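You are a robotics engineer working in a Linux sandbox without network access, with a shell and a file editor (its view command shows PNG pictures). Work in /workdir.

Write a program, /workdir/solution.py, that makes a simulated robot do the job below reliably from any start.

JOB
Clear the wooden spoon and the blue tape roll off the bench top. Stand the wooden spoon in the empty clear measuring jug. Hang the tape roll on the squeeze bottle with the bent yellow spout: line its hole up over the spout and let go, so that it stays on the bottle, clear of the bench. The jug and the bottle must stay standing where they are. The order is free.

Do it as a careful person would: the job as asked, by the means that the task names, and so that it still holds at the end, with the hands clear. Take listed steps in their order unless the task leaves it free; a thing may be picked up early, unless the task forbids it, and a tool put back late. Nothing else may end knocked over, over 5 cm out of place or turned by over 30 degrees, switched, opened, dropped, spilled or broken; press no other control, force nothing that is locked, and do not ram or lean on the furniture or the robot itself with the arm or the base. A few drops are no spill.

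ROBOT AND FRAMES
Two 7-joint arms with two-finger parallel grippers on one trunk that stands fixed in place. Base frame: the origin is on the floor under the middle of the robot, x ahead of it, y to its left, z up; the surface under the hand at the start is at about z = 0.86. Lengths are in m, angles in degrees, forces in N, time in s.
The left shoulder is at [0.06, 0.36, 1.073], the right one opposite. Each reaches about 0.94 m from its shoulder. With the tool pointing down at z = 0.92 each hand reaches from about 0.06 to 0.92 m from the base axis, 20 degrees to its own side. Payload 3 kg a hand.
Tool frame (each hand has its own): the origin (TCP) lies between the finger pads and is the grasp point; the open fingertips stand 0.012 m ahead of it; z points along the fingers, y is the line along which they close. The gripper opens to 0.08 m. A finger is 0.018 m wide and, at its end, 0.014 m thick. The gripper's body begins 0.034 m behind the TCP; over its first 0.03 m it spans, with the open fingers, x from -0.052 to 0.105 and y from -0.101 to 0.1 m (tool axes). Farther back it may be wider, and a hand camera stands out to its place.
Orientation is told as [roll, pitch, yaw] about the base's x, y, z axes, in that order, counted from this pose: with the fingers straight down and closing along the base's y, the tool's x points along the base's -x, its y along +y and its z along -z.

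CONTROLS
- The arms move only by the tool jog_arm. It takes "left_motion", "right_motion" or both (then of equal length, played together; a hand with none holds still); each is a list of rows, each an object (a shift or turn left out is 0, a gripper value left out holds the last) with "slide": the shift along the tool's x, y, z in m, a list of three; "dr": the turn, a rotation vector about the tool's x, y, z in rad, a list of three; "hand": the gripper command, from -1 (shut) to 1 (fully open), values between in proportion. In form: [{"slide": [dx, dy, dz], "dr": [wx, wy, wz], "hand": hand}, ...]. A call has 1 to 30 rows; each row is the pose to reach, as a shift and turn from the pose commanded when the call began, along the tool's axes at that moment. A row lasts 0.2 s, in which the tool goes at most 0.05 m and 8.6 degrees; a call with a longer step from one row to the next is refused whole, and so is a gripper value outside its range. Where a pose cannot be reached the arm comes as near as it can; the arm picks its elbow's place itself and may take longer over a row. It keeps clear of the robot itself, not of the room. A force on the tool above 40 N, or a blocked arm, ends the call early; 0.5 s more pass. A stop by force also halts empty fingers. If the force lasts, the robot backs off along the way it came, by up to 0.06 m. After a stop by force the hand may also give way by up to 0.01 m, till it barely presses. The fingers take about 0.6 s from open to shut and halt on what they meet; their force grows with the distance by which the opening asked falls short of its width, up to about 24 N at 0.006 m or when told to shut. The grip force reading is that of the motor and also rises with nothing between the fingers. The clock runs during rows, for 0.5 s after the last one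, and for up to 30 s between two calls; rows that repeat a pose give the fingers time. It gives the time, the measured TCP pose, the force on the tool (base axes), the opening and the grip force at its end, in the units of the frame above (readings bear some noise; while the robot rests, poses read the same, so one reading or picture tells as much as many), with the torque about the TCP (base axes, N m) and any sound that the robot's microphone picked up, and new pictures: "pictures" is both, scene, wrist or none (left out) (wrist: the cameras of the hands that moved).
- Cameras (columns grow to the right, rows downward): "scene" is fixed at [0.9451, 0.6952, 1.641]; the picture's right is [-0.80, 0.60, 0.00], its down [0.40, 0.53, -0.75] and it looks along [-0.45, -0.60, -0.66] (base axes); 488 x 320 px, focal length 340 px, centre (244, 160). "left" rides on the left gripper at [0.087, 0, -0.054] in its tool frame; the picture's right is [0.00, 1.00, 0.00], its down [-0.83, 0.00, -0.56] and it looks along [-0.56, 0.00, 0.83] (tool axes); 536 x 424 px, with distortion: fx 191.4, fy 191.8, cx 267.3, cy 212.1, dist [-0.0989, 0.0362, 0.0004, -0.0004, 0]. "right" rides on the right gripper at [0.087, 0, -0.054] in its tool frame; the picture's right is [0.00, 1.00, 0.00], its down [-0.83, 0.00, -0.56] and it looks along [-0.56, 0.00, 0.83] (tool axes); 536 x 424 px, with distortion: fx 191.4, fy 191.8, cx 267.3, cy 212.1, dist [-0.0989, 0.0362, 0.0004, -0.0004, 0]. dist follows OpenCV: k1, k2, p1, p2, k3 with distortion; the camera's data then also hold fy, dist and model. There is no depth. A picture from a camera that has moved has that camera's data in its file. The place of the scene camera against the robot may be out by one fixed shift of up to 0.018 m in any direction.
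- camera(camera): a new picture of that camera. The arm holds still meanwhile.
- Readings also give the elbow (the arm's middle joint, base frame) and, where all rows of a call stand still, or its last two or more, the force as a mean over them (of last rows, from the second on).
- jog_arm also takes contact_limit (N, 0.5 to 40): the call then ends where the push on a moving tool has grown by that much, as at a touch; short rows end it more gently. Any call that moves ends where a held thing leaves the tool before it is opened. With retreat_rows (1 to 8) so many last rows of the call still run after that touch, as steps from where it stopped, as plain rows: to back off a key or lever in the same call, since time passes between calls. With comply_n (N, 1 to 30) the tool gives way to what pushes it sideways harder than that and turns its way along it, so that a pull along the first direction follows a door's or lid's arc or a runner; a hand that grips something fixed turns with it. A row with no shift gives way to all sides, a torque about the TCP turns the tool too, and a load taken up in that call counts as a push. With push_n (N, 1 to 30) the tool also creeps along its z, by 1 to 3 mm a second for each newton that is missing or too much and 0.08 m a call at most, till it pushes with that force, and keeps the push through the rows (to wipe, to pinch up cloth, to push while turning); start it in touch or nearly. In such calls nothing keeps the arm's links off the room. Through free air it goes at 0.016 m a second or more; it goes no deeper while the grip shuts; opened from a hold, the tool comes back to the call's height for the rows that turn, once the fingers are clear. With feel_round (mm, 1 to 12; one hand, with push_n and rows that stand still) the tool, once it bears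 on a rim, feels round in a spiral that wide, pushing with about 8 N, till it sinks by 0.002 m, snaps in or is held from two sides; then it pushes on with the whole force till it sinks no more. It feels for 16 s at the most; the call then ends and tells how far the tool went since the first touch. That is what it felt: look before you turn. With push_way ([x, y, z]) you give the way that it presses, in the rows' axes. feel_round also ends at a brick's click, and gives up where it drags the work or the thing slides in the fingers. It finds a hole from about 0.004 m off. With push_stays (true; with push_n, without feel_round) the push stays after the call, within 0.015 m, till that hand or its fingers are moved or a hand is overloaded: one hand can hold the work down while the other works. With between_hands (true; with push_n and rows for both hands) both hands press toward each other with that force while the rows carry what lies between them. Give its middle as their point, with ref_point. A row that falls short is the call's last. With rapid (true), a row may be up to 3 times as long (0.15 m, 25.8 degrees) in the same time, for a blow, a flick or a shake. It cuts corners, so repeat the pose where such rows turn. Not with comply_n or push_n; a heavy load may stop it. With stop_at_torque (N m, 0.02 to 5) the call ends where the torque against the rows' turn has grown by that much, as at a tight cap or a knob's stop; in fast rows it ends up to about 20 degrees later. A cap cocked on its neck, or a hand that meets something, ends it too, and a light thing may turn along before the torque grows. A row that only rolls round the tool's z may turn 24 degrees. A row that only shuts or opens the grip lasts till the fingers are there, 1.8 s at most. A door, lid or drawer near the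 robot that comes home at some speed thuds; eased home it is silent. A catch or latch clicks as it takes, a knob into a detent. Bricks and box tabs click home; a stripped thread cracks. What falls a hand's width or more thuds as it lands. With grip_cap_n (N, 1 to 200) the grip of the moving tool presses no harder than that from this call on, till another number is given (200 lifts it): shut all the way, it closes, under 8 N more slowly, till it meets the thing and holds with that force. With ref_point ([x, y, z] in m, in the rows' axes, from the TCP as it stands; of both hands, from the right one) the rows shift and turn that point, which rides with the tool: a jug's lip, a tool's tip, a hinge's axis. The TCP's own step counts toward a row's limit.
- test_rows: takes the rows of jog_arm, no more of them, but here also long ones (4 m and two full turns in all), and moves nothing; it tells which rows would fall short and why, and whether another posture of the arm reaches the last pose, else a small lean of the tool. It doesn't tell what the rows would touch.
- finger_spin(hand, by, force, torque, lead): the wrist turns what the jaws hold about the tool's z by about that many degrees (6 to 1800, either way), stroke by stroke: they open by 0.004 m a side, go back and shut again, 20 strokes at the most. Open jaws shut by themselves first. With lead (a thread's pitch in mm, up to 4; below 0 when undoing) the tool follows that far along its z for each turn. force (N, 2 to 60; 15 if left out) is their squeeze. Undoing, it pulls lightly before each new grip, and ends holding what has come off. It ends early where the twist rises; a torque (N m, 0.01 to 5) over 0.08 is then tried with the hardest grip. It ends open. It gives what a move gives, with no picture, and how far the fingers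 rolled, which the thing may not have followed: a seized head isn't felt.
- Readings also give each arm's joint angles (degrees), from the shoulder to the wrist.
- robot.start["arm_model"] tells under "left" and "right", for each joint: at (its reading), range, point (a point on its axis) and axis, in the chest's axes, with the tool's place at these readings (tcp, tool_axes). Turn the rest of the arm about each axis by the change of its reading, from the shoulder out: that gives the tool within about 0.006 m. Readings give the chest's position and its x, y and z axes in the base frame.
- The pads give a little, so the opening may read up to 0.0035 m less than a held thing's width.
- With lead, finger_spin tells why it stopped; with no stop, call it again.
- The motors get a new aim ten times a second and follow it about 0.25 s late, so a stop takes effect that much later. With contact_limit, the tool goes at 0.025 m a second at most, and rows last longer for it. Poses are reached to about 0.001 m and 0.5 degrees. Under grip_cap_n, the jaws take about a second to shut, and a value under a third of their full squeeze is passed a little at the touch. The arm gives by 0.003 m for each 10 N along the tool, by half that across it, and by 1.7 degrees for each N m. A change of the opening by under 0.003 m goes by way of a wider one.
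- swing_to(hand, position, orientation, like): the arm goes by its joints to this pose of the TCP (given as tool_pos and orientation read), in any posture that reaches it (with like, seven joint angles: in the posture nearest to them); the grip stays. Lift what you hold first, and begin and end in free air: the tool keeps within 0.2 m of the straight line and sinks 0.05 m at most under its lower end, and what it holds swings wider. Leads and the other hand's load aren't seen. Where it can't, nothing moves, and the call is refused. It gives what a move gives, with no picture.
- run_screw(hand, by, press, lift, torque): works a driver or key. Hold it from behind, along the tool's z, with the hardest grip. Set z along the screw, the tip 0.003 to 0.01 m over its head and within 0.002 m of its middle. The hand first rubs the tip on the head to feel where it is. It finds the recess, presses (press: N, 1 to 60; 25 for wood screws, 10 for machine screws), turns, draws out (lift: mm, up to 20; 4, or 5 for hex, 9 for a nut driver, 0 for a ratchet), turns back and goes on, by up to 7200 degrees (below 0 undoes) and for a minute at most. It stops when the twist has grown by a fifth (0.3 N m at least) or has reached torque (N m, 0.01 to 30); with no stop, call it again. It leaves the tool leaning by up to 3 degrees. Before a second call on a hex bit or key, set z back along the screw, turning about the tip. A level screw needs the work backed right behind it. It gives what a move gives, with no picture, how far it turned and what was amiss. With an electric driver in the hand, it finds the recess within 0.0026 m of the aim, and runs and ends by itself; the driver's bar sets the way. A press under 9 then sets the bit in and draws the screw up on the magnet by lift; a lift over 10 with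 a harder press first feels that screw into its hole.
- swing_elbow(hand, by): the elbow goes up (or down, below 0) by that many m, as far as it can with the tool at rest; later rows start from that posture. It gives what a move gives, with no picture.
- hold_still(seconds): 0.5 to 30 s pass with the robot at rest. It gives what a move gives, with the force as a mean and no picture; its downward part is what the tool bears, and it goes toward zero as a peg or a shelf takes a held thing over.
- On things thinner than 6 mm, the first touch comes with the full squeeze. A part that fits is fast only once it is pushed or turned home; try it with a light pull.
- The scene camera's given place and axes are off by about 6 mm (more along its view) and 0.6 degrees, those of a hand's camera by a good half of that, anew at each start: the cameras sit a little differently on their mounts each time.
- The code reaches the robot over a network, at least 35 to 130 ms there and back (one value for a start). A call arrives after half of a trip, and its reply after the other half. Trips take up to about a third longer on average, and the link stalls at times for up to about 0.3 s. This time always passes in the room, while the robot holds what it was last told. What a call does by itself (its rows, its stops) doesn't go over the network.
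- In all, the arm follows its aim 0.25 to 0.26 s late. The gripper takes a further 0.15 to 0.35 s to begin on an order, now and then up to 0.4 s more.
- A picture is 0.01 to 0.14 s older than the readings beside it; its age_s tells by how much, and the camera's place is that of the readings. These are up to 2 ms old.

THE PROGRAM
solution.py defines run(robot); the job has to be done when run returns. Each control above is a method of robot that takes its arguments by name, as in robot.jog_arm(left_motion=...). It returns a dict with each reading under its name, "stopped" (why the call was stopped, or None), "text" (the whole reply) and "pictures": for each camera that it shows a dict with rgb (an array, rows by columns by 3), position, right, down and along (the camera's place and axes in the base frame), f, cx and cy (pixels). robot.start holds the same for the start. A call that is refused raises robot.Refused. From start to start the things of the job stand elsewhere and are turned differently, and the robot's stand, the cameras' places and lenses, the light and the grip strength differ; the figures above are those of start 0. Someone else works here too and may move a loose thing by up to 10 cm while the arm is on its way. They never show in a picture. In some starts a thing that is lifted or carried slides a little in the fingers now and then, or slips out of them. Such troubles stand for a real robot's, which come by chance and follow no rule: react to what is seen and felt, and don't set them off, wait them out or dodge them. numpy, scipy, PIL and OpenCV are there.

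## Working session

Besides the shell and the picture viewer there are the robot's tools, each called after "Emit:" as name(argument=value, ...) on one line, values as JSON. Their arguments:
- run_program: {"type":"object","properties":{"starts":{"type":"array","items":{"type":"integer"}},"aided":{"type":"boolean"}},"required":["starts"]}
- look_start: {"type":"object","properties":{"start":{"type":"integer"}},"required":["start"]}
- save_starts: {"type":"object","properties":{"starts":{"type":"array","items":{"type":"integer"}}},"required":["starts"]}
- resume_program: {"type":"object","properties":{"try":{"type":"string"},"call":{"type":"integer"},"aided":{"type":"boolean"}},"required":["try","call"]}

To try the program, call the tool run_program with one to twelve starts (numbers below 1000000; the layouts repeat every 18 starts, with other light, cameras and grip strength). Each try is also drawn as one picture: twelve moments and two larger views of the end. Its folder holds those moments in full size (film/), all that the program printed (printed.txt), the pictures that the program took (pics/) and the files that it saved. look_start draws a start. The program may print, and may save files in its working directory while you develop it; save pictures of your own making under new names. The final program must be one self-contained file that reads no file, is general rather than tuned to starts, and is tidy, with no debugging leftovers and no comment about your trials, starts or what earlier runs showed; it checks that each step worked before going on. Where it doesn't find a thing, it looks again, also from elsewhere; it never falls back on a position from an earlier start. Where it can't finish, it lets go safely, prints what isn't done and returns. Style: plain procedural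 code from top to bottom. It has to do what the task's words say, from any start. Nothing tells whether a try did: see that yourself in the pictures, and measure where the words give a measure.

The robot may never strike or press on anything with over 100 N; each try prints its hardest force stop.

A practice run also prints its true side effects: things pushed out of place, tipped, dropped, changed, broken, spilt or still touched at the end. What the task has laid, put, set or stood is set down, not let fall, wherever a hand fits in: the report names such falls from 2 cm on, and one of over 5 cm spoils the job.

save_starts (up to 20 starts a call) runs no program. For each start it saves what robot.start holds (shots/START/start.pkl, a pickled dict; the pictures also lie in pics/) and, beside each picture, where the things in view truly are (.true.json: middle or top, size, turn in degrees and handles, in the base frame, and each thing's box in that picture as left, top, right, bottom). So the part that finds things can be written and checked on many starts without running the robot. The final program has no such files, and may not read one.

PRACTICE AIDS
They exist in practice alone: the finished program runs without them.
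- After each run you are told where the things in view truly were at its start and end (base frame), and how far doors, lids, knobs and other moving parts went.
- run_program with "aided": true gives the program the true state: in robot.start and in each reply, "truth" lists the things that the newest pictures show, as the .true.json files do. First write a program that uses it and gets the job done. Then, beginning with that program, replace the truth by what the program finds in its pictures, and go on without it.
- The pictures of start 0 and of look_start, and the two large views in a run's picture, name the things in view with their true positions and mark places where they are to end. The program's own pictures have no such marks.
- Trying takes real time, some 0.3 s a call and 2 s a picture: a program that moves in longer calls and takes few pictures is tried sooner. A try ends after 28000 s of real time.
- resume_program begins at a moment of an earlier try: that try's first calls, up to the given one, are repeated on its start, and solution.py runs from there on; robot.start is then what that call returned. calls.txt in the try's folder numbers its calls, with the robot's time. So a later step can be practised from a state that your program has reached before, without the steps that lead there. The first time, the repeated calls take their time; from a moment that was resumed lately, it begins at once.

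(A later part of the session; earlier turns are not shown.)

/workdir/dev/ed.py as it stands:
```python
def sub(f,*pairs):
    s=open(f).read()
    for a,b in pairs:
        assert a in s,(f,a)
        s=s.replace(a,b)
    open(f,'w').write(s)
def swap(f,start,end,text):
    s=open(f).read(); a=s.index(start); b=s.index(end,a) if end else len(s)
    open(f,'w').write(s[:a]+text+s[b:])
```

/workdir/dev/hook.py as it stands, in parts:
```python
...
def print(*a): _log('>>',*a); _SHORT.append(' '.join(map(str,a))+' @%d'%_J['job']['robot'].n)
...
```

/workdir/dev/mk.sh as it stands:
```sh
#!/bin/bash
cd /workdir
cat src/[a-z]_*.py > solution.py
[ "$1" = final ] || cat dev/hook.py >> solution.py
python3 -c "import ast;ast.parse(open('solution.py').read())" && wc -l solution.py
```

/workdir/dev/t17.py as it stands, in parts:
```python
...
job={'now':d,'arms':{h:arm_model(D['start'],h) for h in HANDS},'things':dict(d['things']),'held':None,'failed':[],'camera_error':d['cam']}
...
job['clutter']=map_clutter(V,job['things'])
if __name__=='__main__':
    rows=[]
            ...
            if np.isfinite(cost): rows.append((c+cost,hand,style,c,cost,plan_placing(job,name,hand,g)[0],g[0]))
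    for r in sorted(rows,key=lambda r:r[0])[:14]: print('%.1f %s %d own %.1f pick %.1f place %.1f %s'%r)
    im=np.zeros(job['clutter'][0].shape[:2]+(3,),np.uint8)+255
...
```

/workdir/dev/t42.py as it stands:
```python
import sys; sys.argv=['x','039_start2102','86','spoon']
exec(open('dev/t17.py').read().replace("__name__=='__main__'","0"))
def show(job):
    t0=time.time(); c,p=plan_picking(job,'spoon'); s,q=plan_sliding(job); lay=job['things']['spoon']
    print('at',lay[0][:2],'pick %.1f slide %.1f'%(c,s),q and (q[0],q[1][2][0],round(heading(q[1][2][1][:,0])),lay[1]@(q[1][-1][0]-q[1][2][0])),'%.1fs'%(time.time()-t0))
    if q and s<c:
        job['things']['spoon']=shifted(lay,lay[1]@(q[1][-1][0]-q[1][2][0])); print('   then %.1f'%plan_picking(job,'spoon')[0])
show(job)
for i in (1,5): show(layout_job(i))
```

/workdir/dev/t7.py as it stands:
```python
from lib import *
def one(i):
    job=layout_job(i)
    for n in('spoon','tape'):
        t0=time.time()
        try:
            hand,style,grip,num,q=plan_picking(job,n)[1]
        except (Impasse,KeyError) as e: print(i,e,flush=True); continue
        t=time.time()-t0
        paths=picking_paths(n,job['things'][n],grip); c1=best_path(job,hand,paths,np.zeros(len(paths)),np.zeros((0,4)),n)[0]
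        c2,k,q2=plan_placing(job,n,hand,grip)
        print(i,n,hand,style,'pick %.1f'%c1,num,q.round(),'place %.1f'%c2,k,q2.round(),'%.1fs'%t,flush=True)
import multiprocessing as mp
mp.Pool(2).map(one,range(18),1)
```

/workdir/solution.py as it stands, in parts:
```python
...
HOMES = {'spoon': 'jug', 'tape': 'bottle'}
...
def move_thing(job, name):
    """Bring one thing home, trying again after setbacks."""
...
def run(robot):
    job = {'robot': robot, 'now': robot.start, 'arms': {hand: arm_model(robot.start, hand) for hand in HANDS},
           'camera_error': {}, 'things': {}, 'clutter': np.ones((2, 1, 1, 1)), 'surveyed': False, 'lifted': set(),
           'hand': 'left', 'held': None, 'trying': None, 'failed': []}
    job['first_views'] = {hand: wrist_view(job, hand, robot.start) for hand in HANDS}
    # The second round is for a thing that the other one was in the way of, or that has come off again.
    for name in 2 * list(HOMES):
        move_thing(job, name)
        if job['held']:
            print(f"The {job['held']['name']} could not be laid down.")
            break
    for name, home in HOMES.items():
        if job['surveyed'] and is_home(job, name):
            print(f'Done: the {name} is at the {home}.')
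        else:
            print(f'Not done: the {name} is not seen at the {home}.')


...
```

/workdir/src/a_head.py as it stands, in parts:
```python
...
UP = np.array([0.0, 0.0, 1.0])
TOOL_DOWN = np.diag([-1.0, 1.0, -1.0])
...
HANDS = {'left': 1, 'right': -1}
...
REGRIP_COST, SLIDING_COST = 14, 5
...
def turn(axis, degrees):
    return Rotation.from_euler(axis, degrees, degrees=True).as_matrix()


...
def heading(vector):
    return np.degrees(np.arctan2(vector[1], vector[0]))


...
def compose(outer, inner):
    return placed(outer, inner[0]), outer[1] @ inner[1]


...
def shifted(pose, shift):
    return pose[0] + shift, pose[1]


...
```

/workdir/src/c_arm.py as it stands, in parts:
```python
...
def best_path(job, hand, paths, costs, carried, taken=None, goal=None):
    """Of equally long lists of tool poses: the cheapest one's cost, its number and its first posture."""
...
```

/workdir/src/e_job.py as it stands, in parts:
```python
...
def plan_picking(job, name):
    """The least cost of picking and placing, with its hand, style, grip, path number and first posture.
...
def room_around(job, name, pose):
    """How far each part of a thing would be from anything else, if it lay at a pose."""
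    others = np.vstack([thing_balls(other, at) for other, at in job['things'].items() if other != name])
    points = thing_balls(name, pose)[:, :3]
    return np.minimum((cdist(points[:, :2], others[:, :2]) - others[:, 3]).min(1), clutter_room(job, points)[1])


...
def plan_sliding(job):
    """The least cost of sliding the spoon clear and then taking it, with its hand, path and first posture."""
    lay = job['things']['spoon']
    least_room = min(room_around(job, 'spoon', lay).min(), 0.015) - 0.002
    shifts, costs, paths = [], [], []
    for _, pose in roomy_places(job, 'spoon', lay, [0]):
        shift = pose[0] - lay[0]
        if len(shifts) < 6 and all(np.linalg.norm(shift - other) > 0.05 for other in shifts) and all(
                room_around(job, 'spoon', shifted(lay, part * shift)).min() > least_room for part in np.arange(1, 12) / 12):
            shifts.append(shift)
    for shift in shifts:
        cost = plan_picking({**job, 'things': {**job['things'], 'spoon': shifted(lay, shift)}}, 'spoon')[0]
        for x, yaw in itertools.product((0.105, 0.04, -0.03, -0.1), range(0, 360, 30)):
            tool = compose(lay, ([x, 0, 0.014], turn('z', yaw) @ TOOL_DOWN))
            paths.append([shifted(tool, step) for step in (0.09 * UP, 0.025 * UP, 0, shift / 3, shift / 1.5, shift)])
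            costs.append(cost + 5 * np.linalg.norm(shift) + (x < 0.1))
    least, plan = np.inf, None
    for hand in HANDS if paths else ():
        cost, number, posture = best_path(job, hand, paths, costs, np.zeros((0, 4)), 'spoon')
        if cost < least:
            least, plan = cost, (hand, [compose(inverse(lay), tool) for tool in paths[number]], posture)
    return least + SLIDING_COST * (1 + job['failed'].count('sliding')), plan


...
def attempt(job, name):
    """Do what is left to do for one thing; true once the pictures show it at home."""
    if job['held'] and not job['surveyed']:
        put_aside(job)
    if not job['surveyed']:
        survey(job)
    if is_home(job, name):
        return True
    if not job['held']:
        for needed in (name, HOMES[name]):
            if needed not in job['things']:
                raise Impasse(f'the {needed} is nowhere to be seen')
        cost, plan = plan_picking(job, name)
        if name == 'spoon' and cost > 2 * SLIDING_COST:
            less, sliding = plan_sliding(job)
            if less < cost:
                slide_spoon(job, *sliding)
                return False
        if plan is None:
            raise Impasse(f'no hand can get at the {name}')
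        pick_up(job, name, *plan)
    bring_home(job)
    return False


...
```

```bash
cd /workdir; cat > /tmp/e1.py <<'EOF'
exec(open('dev/ed.py').read())
sub('src/e_job.py',("""        if len(shifts) < 6 and all(np.linalg.norm(shift - other) > 0.05 for other in shifts) and all(
                room_around(job, 'spoon', shifted(lay, part * shift)).min() > least_room for part in np.arange(1, 12) / 12):
            shifts.append(shift)
""","""        if len(shifts) < 6 and all(np.linalg.norm(shift - other) > 0.05 for other in shifts):
            on_the_way = (shifted(lay, part * shift) for part in np.arange(1, 12) / 12)
            if all(room_around(job, 'spoon', passed).min() > least_room for passed in on_the_way):
                shifts.append(shift)
"""))
EOF
python3 /tmp/e1.py; awk 'length>120 {print FILENAME": "FNR}' src/*.py; bash dev/mk.sh; OMP_NUM_THREADS=1 python3 dev/t7.py | sort -n | cut -c1-150; OMP_NUM_THREADS=1 python3 dev/t42.py
```

```text
1399 solution.py
0 spoon right 0 pick 0.1 0 [ 15.  -3.   4. 142.  -2.  33.   9.] place 0.4 15 [-18.  13.   3.  90.  38. 112.  51.] 1.3s
0 tape left 6 pick 0.2 1 [ -4.   6.  -6. 135.  -3.  19.   8.] place 4.2 0 [ 19.   8.   4. 100.  -0.  73. -77.] 2.2s
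1 spoon right 8 pick 5.3 0 [ 35.  60. -26.  45.  28.  76. 113.] place 0.9 17 [ 31.  13.  -2.  99. -56. 104. -57.] 1.3s
1 tape left 8 pick 0.1 11 [ 11.  22.   9. 102.  -2.  76.   6.] place 4.5 1 [  -2.   27.   12.   75.   -2.   73. -130.] 1.9s
2 spoon right 2 pick 1.8 0 [ 62.  13. -19. 120.  13.  46. 109.] place 0.4 17 [ -0.  -6.   7. 119. -49. 112. -51.] 0.7s
2 tape left 8 pick 0.1 9 [  1.  -1.  10. 134. -12.  64. -27.] place 4.2 0 [  5.  -1.   9. 111.   0.  70. -80.] 2.6s
3 spoon right 0 pick 1.1 0 [ 37.  20.  -1. 109.  -9.  46.  59.] place 0.3 12 [  3.  12.  -1.  91. -39. 112. -51.] 1.3s
3 tape left 8 pick 0.2 7 [  3.  17.  -1. 112. -22.  60. -60.] place 4.3 0 [ 10.   0.   8. 109.  -0.  71. -48.] 2.0s
4 spoon right 0 pick 0.3 0 [37. 37. -4. 80. -6. 61. 84.] place 0.3 18 [ 11.  22. -12.  79. -41. 106. -62.] 1.0s
4 tape left 6 pick 0.2 1 [ -9.   5.  -5. 137.  -0.  18.   2.] place 4.3 0 [  18.   -2.   -4.  112.   -0.   70. -105.] 1.9s
5 spoon left 22 pick 4.4 0 [ -4.  39.  30.  86.   0.  52. -72.] place 0.7 20 [  46.   43.    1.   45.   -7.   53. -170.] 1.4s
5 tape left 2 pick 0.2 4 [  18.   34.  -13.   89.  -14.   51. -104.] place 4.2 0 [ 16.  23.  18.  79.  -7.  79. -75.] 2.0s
6 spoon right 0 pick 0.2 0 [  9.  21.  20. 110.  -0.  46. -56.] place 0.4 18 [-18.   1.   1. 105.  36. 112.  46.] 0.9s
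6 tape left 8 pick 0.2 5 [ 13.  28. -14.  99. -17.  51. -94.] place 4.2 0 [  2.  16.  16.  89.  -4.  76. -72.] 1.9s
7 spoon right 0 pick 0.2 0 [ 29.  29.   7.  94.   5.  55. -81.] place 0.3 9 [ 16.  38. -17.  57. -38. 106. -73.] 1.1s
7 tape left 10 pick 0.3 4 [  16.   39.  -19.   86.  -24.   44. -102.] place 10.7 10 [  11.   29.    1.   73.   -3.   67. -166.] 1.4s
8 spoon left 6 pick 0.2 0 [ 14.  14.  18. 120.   4.  43. -60.] place 0.3 21 [  50.   37.   -2.   73.  -13.   19. -163.] 0.5s
8 tape left 0 pick 0.2 22 [-10.  16.   5. 119.  20.  30. -51.] place 4.1 0 [ 15.  -2.   3. 112.   0.  70.  30.] 1.7s
9 spoon right 0 pick 1.9 0 [ 49.  28. -25.  99.   5.  59. 110.] place 0.3 21 [-10.  -0.  14. 106. -33. 115. -42.] 1.3s
9 tape left 10 pick 0.3 14 [-3. 37.  8. 80. 13. 91. 31.] place 4.8 0 [  14.    9.    0.  101.   -3.   58. -164.] 1.9s
10 spoon right 0 pick 0.3 0 [50. 32. -5. 90. -6. 58. 90.] place 0.4 12 [ 20.  26.  -3.  74. -45. 106. -65.] 1.1s
10 tape left 8 pick 0.2 5 [ 15.  22. -14. 107. -19.  49. -91.] place 4.2 0 [  7.  24.   5.  77.  -2.  79. -79.] 2.0s
11 spoon right 6 pick 0.7 0 [  31.   45.   20.   68.  -15.   78. -178.] place 0.3 18 [ 11.   5.  14. 105. -40. 106. -49.] 1.0s
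11 tape left 2 pick 0.1 12 [ -8.  12.  -5. 117.  -3.  71. -11.] place 4.2 0 [  2.  34.   5.  61.  -3.  85. -83.] 2.0s
12 spoon right 4 pick 2.4 0 [ 63.  31. -28.  95.  -7.  56.  94.] place 0.2 5 [ -5. -10.  11. 113. -26. 105. -45.] 1.7s
12 tape left 6 pick 0.2 1 [  2.  14.  -9. 123.  -2.  23.  10.] place 4.3 0 [  19.   -0.    5.  109.    0.   71. -102.] 2.1s
13 spoon right 8 pick 1.3 0 [27. 38.  7. 78. -3. 70. 19.] place 0.9 12 [ 37.  24.  -4.  84. -53. 111. -58.] 1.7s
13 tape left 0 pick 0.2 23 [15. 48. -6. 67.  8. 45. -8.] place 4.5 0 [   3.   -1.   -2.  111.   -0.   70. -139.] 1.4s
14 spoon right 0 pick 0.2 0 [  10.   10.   10.  121.    7.   52. -120.] place 0.3 18 [  7.   5.   1. 100. -39. 110. -50.] 1.3s
14 tape left 2 pick 0.2 12 [ 2. 31.  9. 88. -1. 81. 10.] place 4.3 0 [ -9. -16.   3. 127.   1.  69. -51.] 2.4s
15 spoon left 0 pick 0.2 0 [ 25.  13.   8. 121.  -3.  38.   2.] place 0.4 3 [  57.   43.  -11.   58.  -24.   34. -139.] 1.4s
15 tape left 8 pick 0.3 9 [ -9.  48.  12.  60. -23.  87. -40.] place 4.2 0 [  -4.   -1.    7.  111.    0.   70. -151.] 1.8s
16 spoon right 0 pick 0.2 0 [ 41.  23.   1. 105.  -8.  47.  51.] place 0.3 13 [ 20.  30. -15.  67. -39. 108. -66.] 1.2s
16 tape left 3 pick 1.5 16 [ -2.  55. -12.  49.  16.  82.  48.] place 9.5 10 [  -8.   24.   17.   76.   -8.   93. -184.] 1.1s
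17 spoon right 0 pick 0.6 0 [  15.   30.   14.   92.   -0.   63. -125.] place 0.3 17 [ 15.   3.  14. 103. -38. 111. -48.] 1.2s
17 tape left 6 pick 0.2 0 [-23.  15.  13. 123.   1.  23. -11.] place 4.3 0 [  22.   -1.   -5.  110.   -0.   70. -105.] 2.1s
at [ 0.672 -0.451] pick 23.1 slide 24.7 ('right', array([ 0.105, -0.   ,  0.014]), -30, array([0.001, 0.334, 0.   ])) 7.7s
at [ 0.783 -0.043] pick 8.1 slide 7.9 ('right', array([ 0.105, -0.   ,  0.014]), 90, array([-0.039,  0.006,  0.   ])) 5.7s
   then 1.6
at [ 0.732 -0.047] pick 10.1 slide 7.9 ('right', array([0.105, 0.   , 0.014]), 90, array([-0.026,  0.1  ,  0.   ])) 8.8s
   then 1.7
```

```bash
cd /workdir; bash dev/mk.sh; python3 - <<'EOF'
s=open('solution.py').read()
s=s.replace("cost > 2 * SLIDING_COST:","'slid' not in job:").replace("            if less < cost:\n                slide_spoon","            if sliding and job.setdefault('slid',1):\n                slide_spoon")
s=s.replace("    for name in 2 * list(HOMES):\n        move_thing(job, name)","    for name in ['spoon']:\n        move_thing(job, name)")
open('solution.py','w').write(s)
EOF
grep -n "'slid'" solution.py
```

```text
1399 solution.py
1276:        if name == 'spoon' and 'slid' not in job:
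1278:            if sliding and job.setdefault('slid',1):
```

Emit:
run_program(starts=[2017,2021,2025,2028], aided=true)

```text
start 2017: the program ran to its end; ended at 190 s after 73 calls; force stops 0; side effects: none; picture: runs/041_start2017/film.png
truly, at the start (base frame, m): wooden spoon middle [0.783, -0.043, 0.868], turned -97.0 degrees; cloudy jug top [0.607, -0.212, 0.864], turned 15.0 degrees; masking tape roll middle [0.611, 0.215, 0.869], turned -138.0 degrees; wash bottle middle [0.779, 0.188, 0.965], turned -121.0 degrees; cloudy measuring jug middle [0.594, -0.215, 0.915], turned 15.0 degrees
truly, at the end (base frame, m): wooden spoon middle [0.644, -0.252, 0.983], turned 134.0 degrees; masking tape roll middle [0.611, 0.215, 0.869], turned -138.0 degrees; wash bottle middle [0.779, 0.188, 0.965], turned -121.0 degrees
truly, parts that move: upright clamp handle slides from 0 (shut) to -43 (open) mm: 0 at the start, 0 to 0 on the way, 0 at the end; upright clamp screw turns from 0 (shut) to 3700 (open) degrees: 7.3 at the start, 7.3 to 7.3 on the way, 7.3 at the end; upper belt switch turns from -50 (shut) to 50 (open) degrees: 0 at the start, 0 to 0 on the way, 0 at the end; lower belt switch turns from -50 (shut) to 50 (open) degrees: 0 at the start, 0 to 0 on the way, 0 at the end; belt speed switch turns from -45 (shut) to 45 (open) degrees: -45 at the start, -45 to -45 on the way, -45 at the end; upright clamp pad slides from -58 (shut) to 42 (open) mm: 0.1 at the start, 0.1 to 0.1 on the way, 0.1 at the end; middle clamp screw turns from 0 (shut) to 3700 (open) degrees: 7.3 at the start, 7.3 to 7.3 on the way, 7.3 at the end; right clamp screw turns from 0 (shut) to 3700 (open) degrees: 7.3 at the start, 7.3 to 7.3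 on the way, 7.3 at the end
Done: the spoon is at the jug. @73
Not done: the tape is not seen at the bottle. @73

start 2021: the program ran to its end; ended at 184 s after 71 calls; force stops 0; side effects: none; picture: runs/041_start2021/film.png
truly, at the start (base frame, m): wooden spoon middle [0.732, -0.047, 0.868], turned -91.0 degrees; cloudy jug top [0.575, -0.185, 0.864], turned 20.0 degrees; masking tape roll middle [0.743, 0.331, 0.869], turned -23.0 degrees; wash bottle middle [0.592, 0.005, 0.965], turned -108.0 degrees; cloudy measuring jug middle [0.563, -0.19, 0.915], turned 20.0 degrees
truly, at the end (base frame, m): wooden spoon middle [0.615, -0.222, 0.983], turned 140.0 degrees; cloudy jug top [0.575, -0.185, 0.864], turned 20.0 degrees; masking tape roll middle [0.743, 0.331, 0.869], turned -23.0 degrees; wash bottle middle [0.592, 0.005, 0.965], turned -108.0 degrees
truly, parts that move: upright clamp handle slides from 0 (shut) to -43 (open) mm: 0 at the start, 0 to 0 on the way, 0 at the end; upright clamp screw turns from 0 (shut) to 3700 (open) degrees: 7.3 at the start, 7.3 to 7.3 on the way, 7.3 at the end; upright clamp pad slides from -58 (shut) to 42 (open) mm: 0.1 at the start, 0.1 to 0.1 on the way, 0.1 at the end; dispenser trigger turns from 0 (shut) to 8 (open) degrees: -0 at the start, -0 to -0 on the way, -0 at the end; upper belt switch turns from -50 (shut) to 50 (open) degrees: 0 at the start, 0 to 0 on the way, 0 at the end; lower belt switch turns from -50 (shut) to 50 (open) degrees: 0 at the start, 0 to 0 on the way, 0 at the end; belt speed switch turns from -45 (shut) to 45 (open) degrees: -45 at the start, -45 to -45 on the way, -45 at the end; middle clamp screw turns from 0 (shut) to 3700 (open) degrees: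 7.3 at the start, 7.3 to 7.3 on the way, 7.3 at the end
Setback: the spoon has been moved @20
Done: the spoon is at the jug. @71
Not done: the tape is not seen at the bottle. @71

start 2025: the program ran to its end; ended at 176 s after 71 calls; force stops 0; side effects: none; picture: runs/041_start2025/film.png
truly, at the start (base frame, m): wooden spoon middle [0.653, -0.141, 0.868], turned -87.0 degrees; cloudy jug top [0.537, -0.403, 0.864], turned -92.0 degrees; masking tape roll middle [0.654, 0.317, 0.869], turned 62.0 degrees; wash bottle middle [0.654, 0.162, 0.965], turned 180.0 degrees; cloudy measuring jug middle [0.537, -0.39, 0.915], turned -92.0 degrees
truly, at the end (base frame, m): wooden spoon middle [0.523, -0.351, 0.983], turned -75.0 degrees; cloudy jug top [0.537, -0.403, 0.864], turned -92.0 degrees; masking tape roll middle [0.654, 0.317, 0.869], turned 62.0 degrees; wash bottle middle [0.654, 0.162, 0.965], turned 180.0 degrees
truly, parts that move: upright clamp handle slides from 0 (shut) to -43 (open) mm: 0 at the start, 0 to 0 on the way, 0 at the end; upright clamp screw turns from 0 (shut) to 3700 (open) degrees: 7.3 at the start, 7.3 to 7.3 on the way, 7.3 at the end; upright clamp pad slides from -58 (shut) to 42 (open) mm: 0.1 at the start, 0.1 to 0.1 on the way, 0.1 at the end; dispenser trigger turns from 0 (shut) to 8 (open) degrees: -0 at the start, -0 to -0 on the way, -0 at the end; upper belt switch turns from -50 (shut) to 50 (open) degrees: 0 at the start, 0 to 0 on the way, 0 at the end; lower belt switch turns from -50 (shut) to 50 (open) degrees: 0 at the start, 0 to 0 on the way, 0 at the end; belt speed switch turns from -45 (shut) to 45 (open) degrees: -45 at the start, -45 to -45 on the way, -45 at the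 end; middle clamp screw turns from 0 (shut) to 3700 (open) degrees: 7.3 at the start, 7.3 to 7.3 on the way, 7.3 at the end
Setback: the spoon has been moved @20
Done: the spoon is at the jug. @71
Not done: the tape is not seen at the bottle. @71

start 2028: the program ran to its end; ended at 177 s after 70 calls; force stops 0; side effects: none; picture: runs/041_start2028/film.png
truly, at the start (base frame, m): wooden spoon middle [0.648, -0.013, 0.868], turned -51.0 degrees; cloudy jug top [0.518, -0.356, 0.864], turned 155.0 degrees; masking tape roll middle [0.697, 0.393, 0.869], turned 9.0 degrees; wash bottle middle [0.557, 0.195, 0.965], turned 54.0 degrees; cloudy measuring jug middle [0.53, -0.362, 0.915], turned 155.0 degrees; upright clamp handle middle [0.907, 0.019, 1.062], slid to 0.0 (shut 0.0, open -0.043)
truly, at the end (base frame, m): wooden spoon middle [0.499, -0.304, 0.982], turned -71.0 degrees; masking tape roll middle [0.697, 0.393, 0.869], turned 9.0 degrees; wash bottle middle [0.557, 0.195, 0.965], turned 54.0 degrees
truly, parts that move: upright clamp handle slides from 0 (shut) to -43 (open) mm: 0 at the start, 0 to 0 on the way, 0 at the end; upright clamp screw turns from 0 (shut) to 3700 (open) degrees: 7.3 at the start, 7.3 to 7.3 on the way, 7.3 at the end; upright clamp pad slides from -58 (shut) to 42 (open) mm: 0.1 at the start, 0.1 to 0.1 on the way, 0.1 at the end; dispenser trigger turns from 0 (shut) to 8 (open) degrees: -0 at the start, -0 to -0 on the way, -0 at the end; upper belt switch turns from -50 (shut) to 50 (open) degrees: 0 at the start, 0 to 0 on the way, 0 at the end; lower belt switch turns from -50 (shut) to 50 (open) degrees: 0 at the start, 0 to 0 on the way, 0 at the end; belt speed switch turns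 from -45 (shut) to 45 (open) degrees: -45 at the start, -45 to -45 on the way, -45 at the end; middle clamp screw turns from 0 (shut) to 3700 (open) degrees: 7.3 at the start, 7.3 to 7.3 on the way, 7.3 at the end
Done: the spoon is at the jug. @70
Not done: the tape is not seen at the bottle. @70
```

```bash
cd /workdir; for s in 2017 2021 2025 2028; do echo == $s; grep -v "held\|refit" runs/041_start$s/log.txt | cut -c1-170; done; sed -n 14,32p runs/041_start2017/all.txt | cut -c1-170
```

```text
== 2017
  locate jug [ 0.606 -0.212  0.86 ] 0.4
  locate bottle [0.77  0.174 0.86 ] 0.5
  locate spoon [ 0.782 -0.044  0.866] 0.77
  locate tape [0.61  0.216 0.869] 0.92
plan spoon cost 5.9 ('right', 'style', 8, 'path', 0, [36.0, 60.0, -27.0, 46.0, 29.0, 76.0, 113.0]) t 31.1
plan spoon cost 3.4 ('right', 'style', 12, 'path', 0, [38.0, 45.0, -27.0, 72.0, 12.0, 71.0, 111.0]) t 31.1
plan spoon cost 2.0 ('left', 'style', 6, 'path', 0, [21.0, 33.0, 6.0, 88.0, 5.0, 57.0, -74.0]) t 31.1
plan spoon cost 2.7 ('right', 'style', 0, 'path', 0, [40.0, 47.0, -27.0, 69.0, 13.0, 73.0, 113.0]) t 31.1
plan spoon cost 1.7 ('left', 'style', 6, 'path', 0, [23.0, 49.0, 6.0, 60.0, 3.0, 68.0, -72.0]) t 31.1
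plan spoon cost 0.7 ('left', 'style', 0, 'path', 0, [26.0, 55.0, 5.0, 50.0, 3.0, 72.0, -70.0]) t 31.1
slide cost 7.7 ('right', [0.04, -0.0, 0.014], [0.096, -0.032, 0.014])
STOP 21 63.7 stopped in row 10 (right hand): the force on the tool changed by as much as was asked; the commanded pose now lies on the row's line, as far along as the too
  locate jug [ 0.606 -0.211  0.86 ] 0.41
  locate bottle [0.77  0.175 0.86 ] 0.5
  locate spoon [ 0.743 -0.096  0.866] 0.77
  locate tape [0.611 0.216 0.869] 0.93
plan spoon cost 0.7 ('left', 'style', 0, 'path', 0, [26.0, 56.0, 5.0, 49.0, 3.0, 72.0, -70.0]) t 103.5
place 20 [  44.   37.    4.   70.   -7.   21. -174.]
place 20 [  44.   37.    4.   69.   -7.   22. -174.]
  swing 51 1.6s [ 0. -0. -0.  0.  0. -0. -0.] [0.3 0.1 0. ]
  locate jug [ 0.606 -0.211  0.86 ] 0.36
  locate bottle [0.77  0.175 0.86 ] 0.5
  locate spoon [ 0.644 -0.254  0.984] 0.25 0.82
  locate tape [0.611 0.216 0.869] 0.94
>> Done: the spoon is at the jug.
>> Not done: the tape is not seen at the bottle.
== 2021
  locate jug [ 0.574 -0.186  0.86 ] 0.36
  locate bottle [ 0.587 -0.009  0.86 ] 0.5
  locate spoon [ 0.733 -0.05   0.866] 0.69
  locate tape [0.743 0.33  0.869] 0.9
plan spoon cost 10.9 ('left', 'style', 22, 'path', 0, [-4.0, 40.0, 30.0, 85.0, 0.0, 53.0, -72.0]) t 31.1
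plan spoon cost 0.6 ('left', 'style', 0, 'path', 0, [-12.0, 3.0, 7.0, 131.0, 10.0, 47.0, -103.0]) t 31.1
plan spoon cost 0.9 ('left', 'style', 0, 'path', 0, [-8.0, 9.0, 8.0, 124.0, 9.0, 48.0, -98.0]) t 31.1
plan spoon cost 1.7 ('left', 'style', 12, 'path', 0, [-3.0, 31.0, 24.0, 95.0, -5.0, 54.0, -71.0]) t 31.1
plan spoon cost 5.9 ('left', 'style', 22, 'path', 0, [-9.0, 32.0, 31.0, 96.0, 5.0, 49.0, -77.0]) t 31.1
plan spoon cost 3.8 ('right', 'style', 12, 'path', 0, [44.0, 37.0, -26.0, 85.0, 9.0, 65.0, 109.0]) t 31.1
plan spoon cost 3.7 ('right', 'style', 6, 'path', 0, [44.0, 37.0, -26.0, 85.0, 9.0, 65.0, 109.0]) t 31.1
slide cost 7.7 ('right', [0.105, 0.0, 0.014], [0.004, -0.03, 0.014])
>> Setback: the spoon has been moved
  locate jug [ 0.574 -0.186  0.86 ] 0.37
  locate bottle [ 0.587 -0.009  0.86 ] 0.5
  locate spoon [0.689 0.031 0.866] 0.73
  locate tape [0.743 0.33  0.869] 0.9
plan spoon cost 2.5 ('left', 'style', 12, 'path', 0, [-1.0, 29.0, 23.0, 97.0, -4.0, 53.0, -70.0]) t 98.2
place 20 [  47.   30.   -1.   77.  -12.   21. -165.]
place 20 [  47.   30.   -1.   75.  -11.   25. -166.]
  swing 49 1.6s [-0.  0.  0.  0. -1. -0.  0.] [-0.3  0.1  0.1]
  locate jug [ 0.574 -0.186  0.86 ] 0.34
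  locate bottle [ 0.587 -0.009  0.86 ] 0.49
  locate spoon [ 0.617 -0.224  0.984] 0.24 0.76
  locate tape [0.743 0.33  0.869] 0.89
>> Done: the spoon is at the jug.
>> Not done: the tape is not seen at the bottle.
== 2025
  locate jug [ 0.538 -0.403  0.86 ] 0.41
  locate bottle [0.638 0.162 0.86 ] 0.57
  locate spoon [ 0.653 -0.142  0.866] 0.71
  locate tape [0.653 0.318 0.869] 0.79
plan spoon cost 2.1 ('right', 'style', 0, 'path', 0, [48.0, 27.0, -25.0, 99.0, 5.0, 59.0, 110.0]) t 30.4
plan spoon cost 2.2 ('right', 'style', 0, 'path', 0, [49.0, 29.0, -26.0, 97.0, 5.0, 60.0, 110.0]) t 30.4
plan spoon cost 2.9 ('right', 'style', 0, 'path', 0, [87.0, 25.0, -54.0, 113.0, 16.0, 57.0, 113.0]) t 30.4
plan spoon cost 2.7 ('right', 'style', 0, 'path', 0, [60.0, 27.0, -32.0, 101.0, 8.0, 59.0, 113.0]) t 30.4
plan spoon cost 1.8 ('right', 'style', 0, 'path', 0, [44.0, 24.0, -24.0, 104.0, 2.0, 56.0, 107.0]) t 30.4
plan spoon cost 2.9 ('right', 'style', 0, 'path', 0, [89.0, 34.0, -55.0, 104.0, 23.0, 62.0, 113.0]) t 30.4
plan spoon cost 2.7 ('right', 'style', 0, 'path', 0, [67.0, 19.0, -39.0, 114.0, 6.0, 55.0, 113.0]) t 30.4
slide cost 7.4 ('right', [0.105, 0.0, 0.014], [0.151, -0.003, 0.014])
>> Setback: the spoon has been moved
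  locate jug [ 0.538 -0.402  0.86 ] 0.43
  locate bottle [0.638 0.162 0.86 ] 0.56
  locate spoon [ 0.589 -0.192  0.866] 0.73
  locate tape [0.653 0.318 0.869] 0.78
plan spoon cost 2.7 ('right', 'style', 0, 'path', 0, [66.0, 19.0, -44.0, 116.0, 7.0, 54.0, 113.0]) t 97.5
  swing 38 1.3s [-2.  0.  2. -0. -1.  0.  0.] [0.2 0.2 0. ]
place 13 [ -5.  -4. -12. 115.  48. 103.  55.]
place 13 [-16.  -4.  -1. 115.  49. 104.  55.]
  swing 50 1.8s [ 7.  0. -7. -0. -1. -0.  0.] [-0.3 -0.5  0.1]
  locate jug [ 0.538 -0.403  0.86 ] 0.38
  locate bottle [0.638 0.162 0.86 ] 0.57
  locate spoon [ 0.523 -0.349  0.984] 0.2 0.83
  locate tape [0.653 0.318 0.869] 0.79
>> Done: the spoon is at the jug.
>> Not done: the tape is not seen at the bottle.
== 2028
  locate jug [ 0.517 -0.355  0.86 ] 0.44
  locate bottle [0.564 0.206 0.86 ] 0.56
  locate spoon [ 0.649 -0.014  0.866] 0.76
  locate tape [0.697 0.393 0.869] 0.88
plan spoon cost 0.7 ('right', 'style', 0, 'path', 0, [56.0, 30.0, -23.0, 95.0, 4.0, 56.0, 85.0]) t 30.6
plan spoon cost 0.6 ('right', 'style', 0, 'path', 0, [54.0, 12.0, -18.0, 120.0, -6.0, 48.0, 90.0]) t 30.6
plan spoon cost 0.8 ('right', 'style', 0, 'path', 0, [59.0, 12.0, -19.0, 121.0, -6.0, 48.0, 96.0]) t 30.6
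plan spoon cost 0.6 ('right', 'style', 0, 'path', 0, [34.0, 9.0, -4.0, 124.0, -10.0, 46.0, 88.0]) t 30.6
plan spoon cost 0.7 ('right', 'style', 0, 'path', 0, [51.0, 4.0, -14.0, 131.0, -10.0, 45.0, 96.0]) t 30.6
plan spoon cost 0.6 ('right', 'style', 0, 'path', 0, [57.0, 21.0, -21.0, 108.0, -1.0, 52.0, 88.0]) t 30.6
plan spoon cost 1.8 ('left', 'style', 6, 'path', 0, [27.0, 5.0, 9.0, 132.0, 2.0, 36.0, -17.0]) t 30.6
slide cost 6.0 ('right', [0.105, -0.0, 0.014], [0.099, -0.049, 0.014])
STOP 20 62.7 stopped in row 12 (right hand): the force on the tool changed by as much as was asked; the commanded pose now lies on the row's line, as far along as the too
  locate jug [ 0.517 -0.355  0.86 ] 0.43
  locate bottle [0.564 0.207 0.86 ] 0.56
  locate spoon [ 0.607 -0.039  0.866] 0.75
  locate tape [0.698 0.393 0.869] 0.88
plan spoon cost 0.6 ('right', 'style', 0, 'path', 0, [57.0, 21.0, -21.0, 108.0, -1.0, 52.0, 88.0]) t 97.6
  swing 38 2.1s [ 1.  1. -1. -0.  0. -0. -0.] [-0.4  0.   0.2]
place 21 [  2. -11. -11. 119.  42.  99.  57.]
place 21 [ -7. -12.  -2. 119.  40.  98.  57.]
  swing 49 1.5s [ 1.  0. -1. -0.  0.  0. -0.] [-0.5 -0.3  0.3]
  locate jug [ 0.517 -0.355  0.86 ] 0.38
  locate bottle [0.564 0.207 0.86 ] 0.56
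  locate spoon [ 0.498 -0.299  0.985] 0.22 0.82
  locate tape [0.698 0.393 0.869] 0.88
>> Done: the spoon is at the jug.
>> Not done: the tape is not seen at the bottle.
19 t60.8 r 17 [0.7819, -0.0829, 0.9051] [-0.1, 0.2, -157.6] F[0.1, 0.6, 0.4] w0.0023 g0.0 0
21 t63.7 r 12 [0.782, -0.0826, 0.8851] [0.2, -0.2, -157.1] F[0.5, 0.2, 0.8] w0.0023 g0.1 0
22 t67.4 r 16 [0.7425, -0.1339, 0.885] [0.2, -0.2, -157.1] F[0.8, 1.4, 3.3] w0.0021 g0.1 0
23 t70.0 r 10 [0.743, -0.1337, 0.9737] [0.2, -0.2, -157.1] F[0.0, -0.7, 0.2] w0.0022 g0.1 0
24 t71.0 l 2 [0.3491, 0.6191, 1.2698] [-0.3, 0.4, 0.4] F[0.6, 0.2, 0.5] w0.0803 g0.2 0
25 t75.3 r 18 [0.6308, -0.4767, 1.1661] [2.4, 4.7, 101.7] F[0.2, 0.1, 0.3] w0.0022 g0.0 0
26 t79.5 r 18 [0.3492, -0.6202, 1.2716] [0.0, 0.3, -0.1] F[1.4, -0.1, 0.0] w0.0022 g0.1 0
27 t81.7 r 2 [0.3494, -0.6201, 1.2716] [0.0, 0.3, -0.1] F[-1.0, -0.6, -1.1] w0.08 g0.1 0
28 t86.2 l 19 [0.6489, 0.1002, 1.2047] [0.1, 14.9, 0.0] F[0.7, -0.5, -0.7] w0.0803 g0.0 0
30 t89.4 l 12 [0.651, 0.4398, 1.2068] [0.0, 14.9, -0.1] F[-1.3, -0.4, 0.0] w0.0803 g0.1 0
32 t92.6 l 12 [0.3492, 0.6187, 1.2696] [-0.3, 0.2, 0.3] F[0.4, 0.4, -0.2] w0.0803 g0.1 0
33 t97.1 r 19 [0.6504, -0.1002, 1.2059] [0.1, 14.7, 0.2] F[0.7, 1.1, 0.1] w0.08 g0.1 0
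35 t100.3 r 12 [0.6464, -0.4401, 1.2048] [-0.2, 15.1, 0.1] F[0.3, -0.8, 0.2] w0.08 g0.1 0
37 t103.5 r 12 [0.3516, -0.6184, 1.27] [0.2, 0.3, -0.1] F[0.4, 0.6, -0.1] w0.08 g0.1 0
38 t111.1 l 2 [0.3493, 0.619, 1.2696] [-0.3, 0.2, 0.2] F[0.0, 0.3, 0.0] w0.0401 g0.1 0
39 t116.9 l 26 [0.7495, -0.0404, 0.9626] [0.0, -7.8, -97.7] F[0.1, -0.2, -0.1] w0.0401 g0.0 0
41 t120.7 l 15 [0.7508, -0.0384, 0.9037] [-0.1, -7.8, -97.2] F[-0.8, 0.0, 0.4] w0.0401 g0.0 0
43 t124.1 l 13 [0.7519, -0.0393, 0.8751] [-0.1, -7.8, -97.2] F[0.4, 0.1, -0.3] w0.0401 g0.0 0
44 t125.5 l 2 [0.7519, -0.0394, 0.8754] [0.4, -8.1, -97.2] F[0.8, 0.3, -0.3] w0.0107 g43.9 0
```

```bash
cd /workdir; cat dev/t17.py; cat > dev/t46.py <<'EOF'
import sys; sys.argv=['x','039_start2102','86','spoon']
exec(open('dev/t17.py').read().replace("__name__=='__main__'","0"))
lay=job['things']['spoon']; print({k:(v[0][:2],round(heading(v[1][:,0]))) for k,v in job['things'].items()})
print('room',room_around(job,'spoon',lay).round(3))
for sh in ([0,.05,0],[0,.1,0],[0,.15,0],[0,.2,0],[0,.25,0],[0,.33,0],[0,-.05,0],[0,-.1,0],[0,-.15,0],[-.05,-.1,0],[-.1,-.1,0],[-.05,-.15,0],[-.1,-.15,0],[-.03,0,0]):
    sh=np.array(sh,float); p=shifted(lay,sh)
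    c=plan_picking({**job,'things':{**job['things'],'spoon':p}},'spoon')[0]
    out=[]
    for x in (0.105,0.04,-0.03,-0.1):
        paths=[]
        for yaw in range(0,360,30):
            tool=compose(lay,([x,0,.014],turn('z',yaw)@TOOL_DOWN)); paths.append([shifted(tool,s) for s in (.09*UP,.025*UP,0,sh/3,sh/1.5,sh)])
        out.append(round(min(best_path(job,h,paths,np.zeros(12),np.zeros((0,4)),'spoon')[0] for h in HANDS),1))
    print(sh,'room %.3f'%min(room_around(job,'spoon',shifted(lay,k*sh)).min() for k in np.arange(1,13)/12),'pick %.1f'%c,out)
EOF
OMP_NUM_THREADS=1 python3 dev/t46.py; OMP_NUM_THREADS=1 python3 dev/t17.py 039_start2102 86 spoon >/dev/null
```

```text
from t10 import *
run,n,name=sys.argv[1],int(sys.argv[2]),sys.argv[3]
D=pickle.load(open(f'runs/{run}/shots.pkl','rb')); S=D['shots']; k=[i for i,x in enumerate(S) if x['n']>=n][0]; d=S[k]
G=[x for x in S[:k] if min(x[h+'_gripper_width'] for h in HANDS)>.075 and x[list(x['pictures'])[0]+'_tool_pos'][2]>1.15][-4:]
job={'now':d,'arms':{h:arm_model(D['start'],h) for h in HANDS},'things':dict(d['things']),'held':None,'failed':[],'camera_error':d['cam']}
V=[tview(x,list(x['pictures'])[0],d['cam'][list(x['pictures'])[0]]) for x in G]+[tview(D['start'],h,d['cam'][h]) for h in HANDS]
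job['clutter']=map_clutter(V,job['things'])
if __name__=='__main__':
    rows=[]
    for hand in HANDS:
        for style,(c,g) in enumerate(grips(name)):
            paths=picking_paths(name,job['things'][name],g); cost,num,q=best_path(job,hand,paths,np.zeros(len(paths)),np.zeros((0,4)),name)
            if np.isfinite(cost): rows.append((c+cost,hand,style,c,cost,plan_placing(job,name,hand,g)[0],g[0]))
    for r in sorted(rows,key=lambda r:r[0])[:14]: print('%.1f %s %d own %.1f pick %.1f place %.1f %s'%r)
    im=np.zeros(job['clutter'][0].shape[:2]+(3,),np.uint8)+255
    im[job['clutter'][1][...,3]<=0]=(180,180,180); im[(job['clutter'][0]<=0).any(2)]=(0,0,0)
    im=cv2.resize(im,None,fx=5,fy=5,interpolation=cv2.INTER_NEAREST)
    for nm,p in job['things'].items():
        for x,y,z,r in thing_balls(nm,p): cv2.circle(im,(int((y-WORK_AREA[2])/CLUTTER_CELL*5),int((x-WORK_AREA[0])/CLUTTER_CELL*5)),int(r/CLUTTER_CELL*5),(255,0,0),1)
    v,T=local_view(d); save('pics/t17.png',np.vstack([im,np.pad(np.hstack([v['rgb'],G[-1]['pictures']['right']['rgb']]),((0,0),(0,im.shape[1]-1072),(0,0)))]))
{'jug': (array([ 0.575, -0.38 ]), -40), 'bottle': (array([0.53 , 0.335]), 135), 'tape': (array([0.673, 0.209]), 0), 'spoon': (array([ 0.672, -0.451]), 83)}
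room [0.054 0.052 0.051 0.049 0.047 0.045 0.044 0.046 0.053 0.05  0.044 0.041 0.042 0.047 0.047 0.05  0.038 0.041 0.046 0.039 0.057 0.053]
[0.   0.05 0.  ] room 0.034 pick 23.7 [np.float64(17.4), inf, inf, np.float64(22.3)]
[0.  0.1 0. ] room 0.028 pick 26.3 [np.float64(17.5), inf, inf, inf]
[0.   0.15 0.  ] room 0.022 pick 21.8 [np.float64(17.6), inf, inf, inf]
[0.  0.2 0. ] room 0.020 pick 13.4 [np.float64(17.6), inf, inf, inf]
[0.   0.25 0.  ] room 0.020 pick 5.9 [np.float64(17.6), inf, inf, inf]
[0.   0.33 0.  ] room 0.020 pick 0.7 [np.float64(17.6), inf, inf, inf]
[ 0.   -0.05  0.  ] room 0.036 pick 23.7 [inf, inf, np.float64(23.3), np.float64(18.6)]
[ 0.  -0.1  0. ] room 0.032 pick 25.2 [inf, inf, np.float64(25.7), np.float64(19.2)]
[ 0.   -0.15  0.  ] room 0.013 pick 14.4 [inf, inf, np.float64(26.1), np.float64(18.6)]
[-0.05 -0.1   0.  ] room -0.008 pick 10.4 [inf, inf, np.float64(30.5), np.float64(17.3)]
[-0.1 -0.1  0. ] room -0.020 pick 0.4 [inf, inf, np.float64(30.5), np.float64(17.3)]
[-0.05 -0.15  0.  ] room 0.007 pick 5.9 [inf, inf, np.float64(23.8), np.float64(17.3)]
[-0.1  -0.15  0.  ] room -0.008 pick 0.4 [inf, inf, np.float64(26.1), np.float64(17.3)]
[-0.03  0.    0.  ] room 0.009 pick 12.3 [inf, inf, np.float64(34.0), np.float64(17.3)]
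```

View /workdir/pics/t17.png

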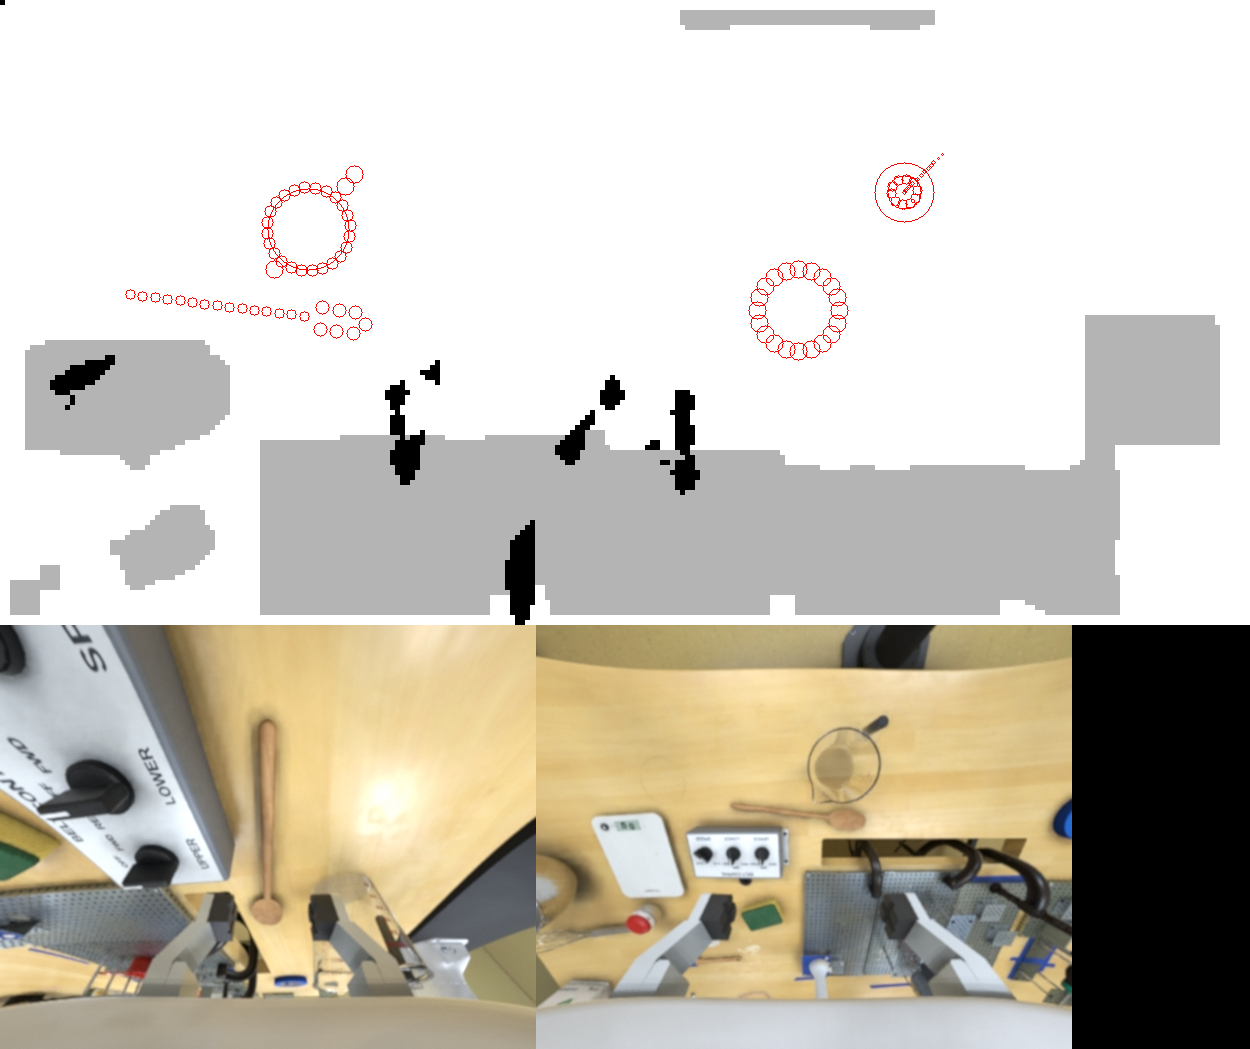

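```bash
cd /workdir; bash dev/mk.sh; cp -r src src_bak_e
```

```text
1399 solution.py
```

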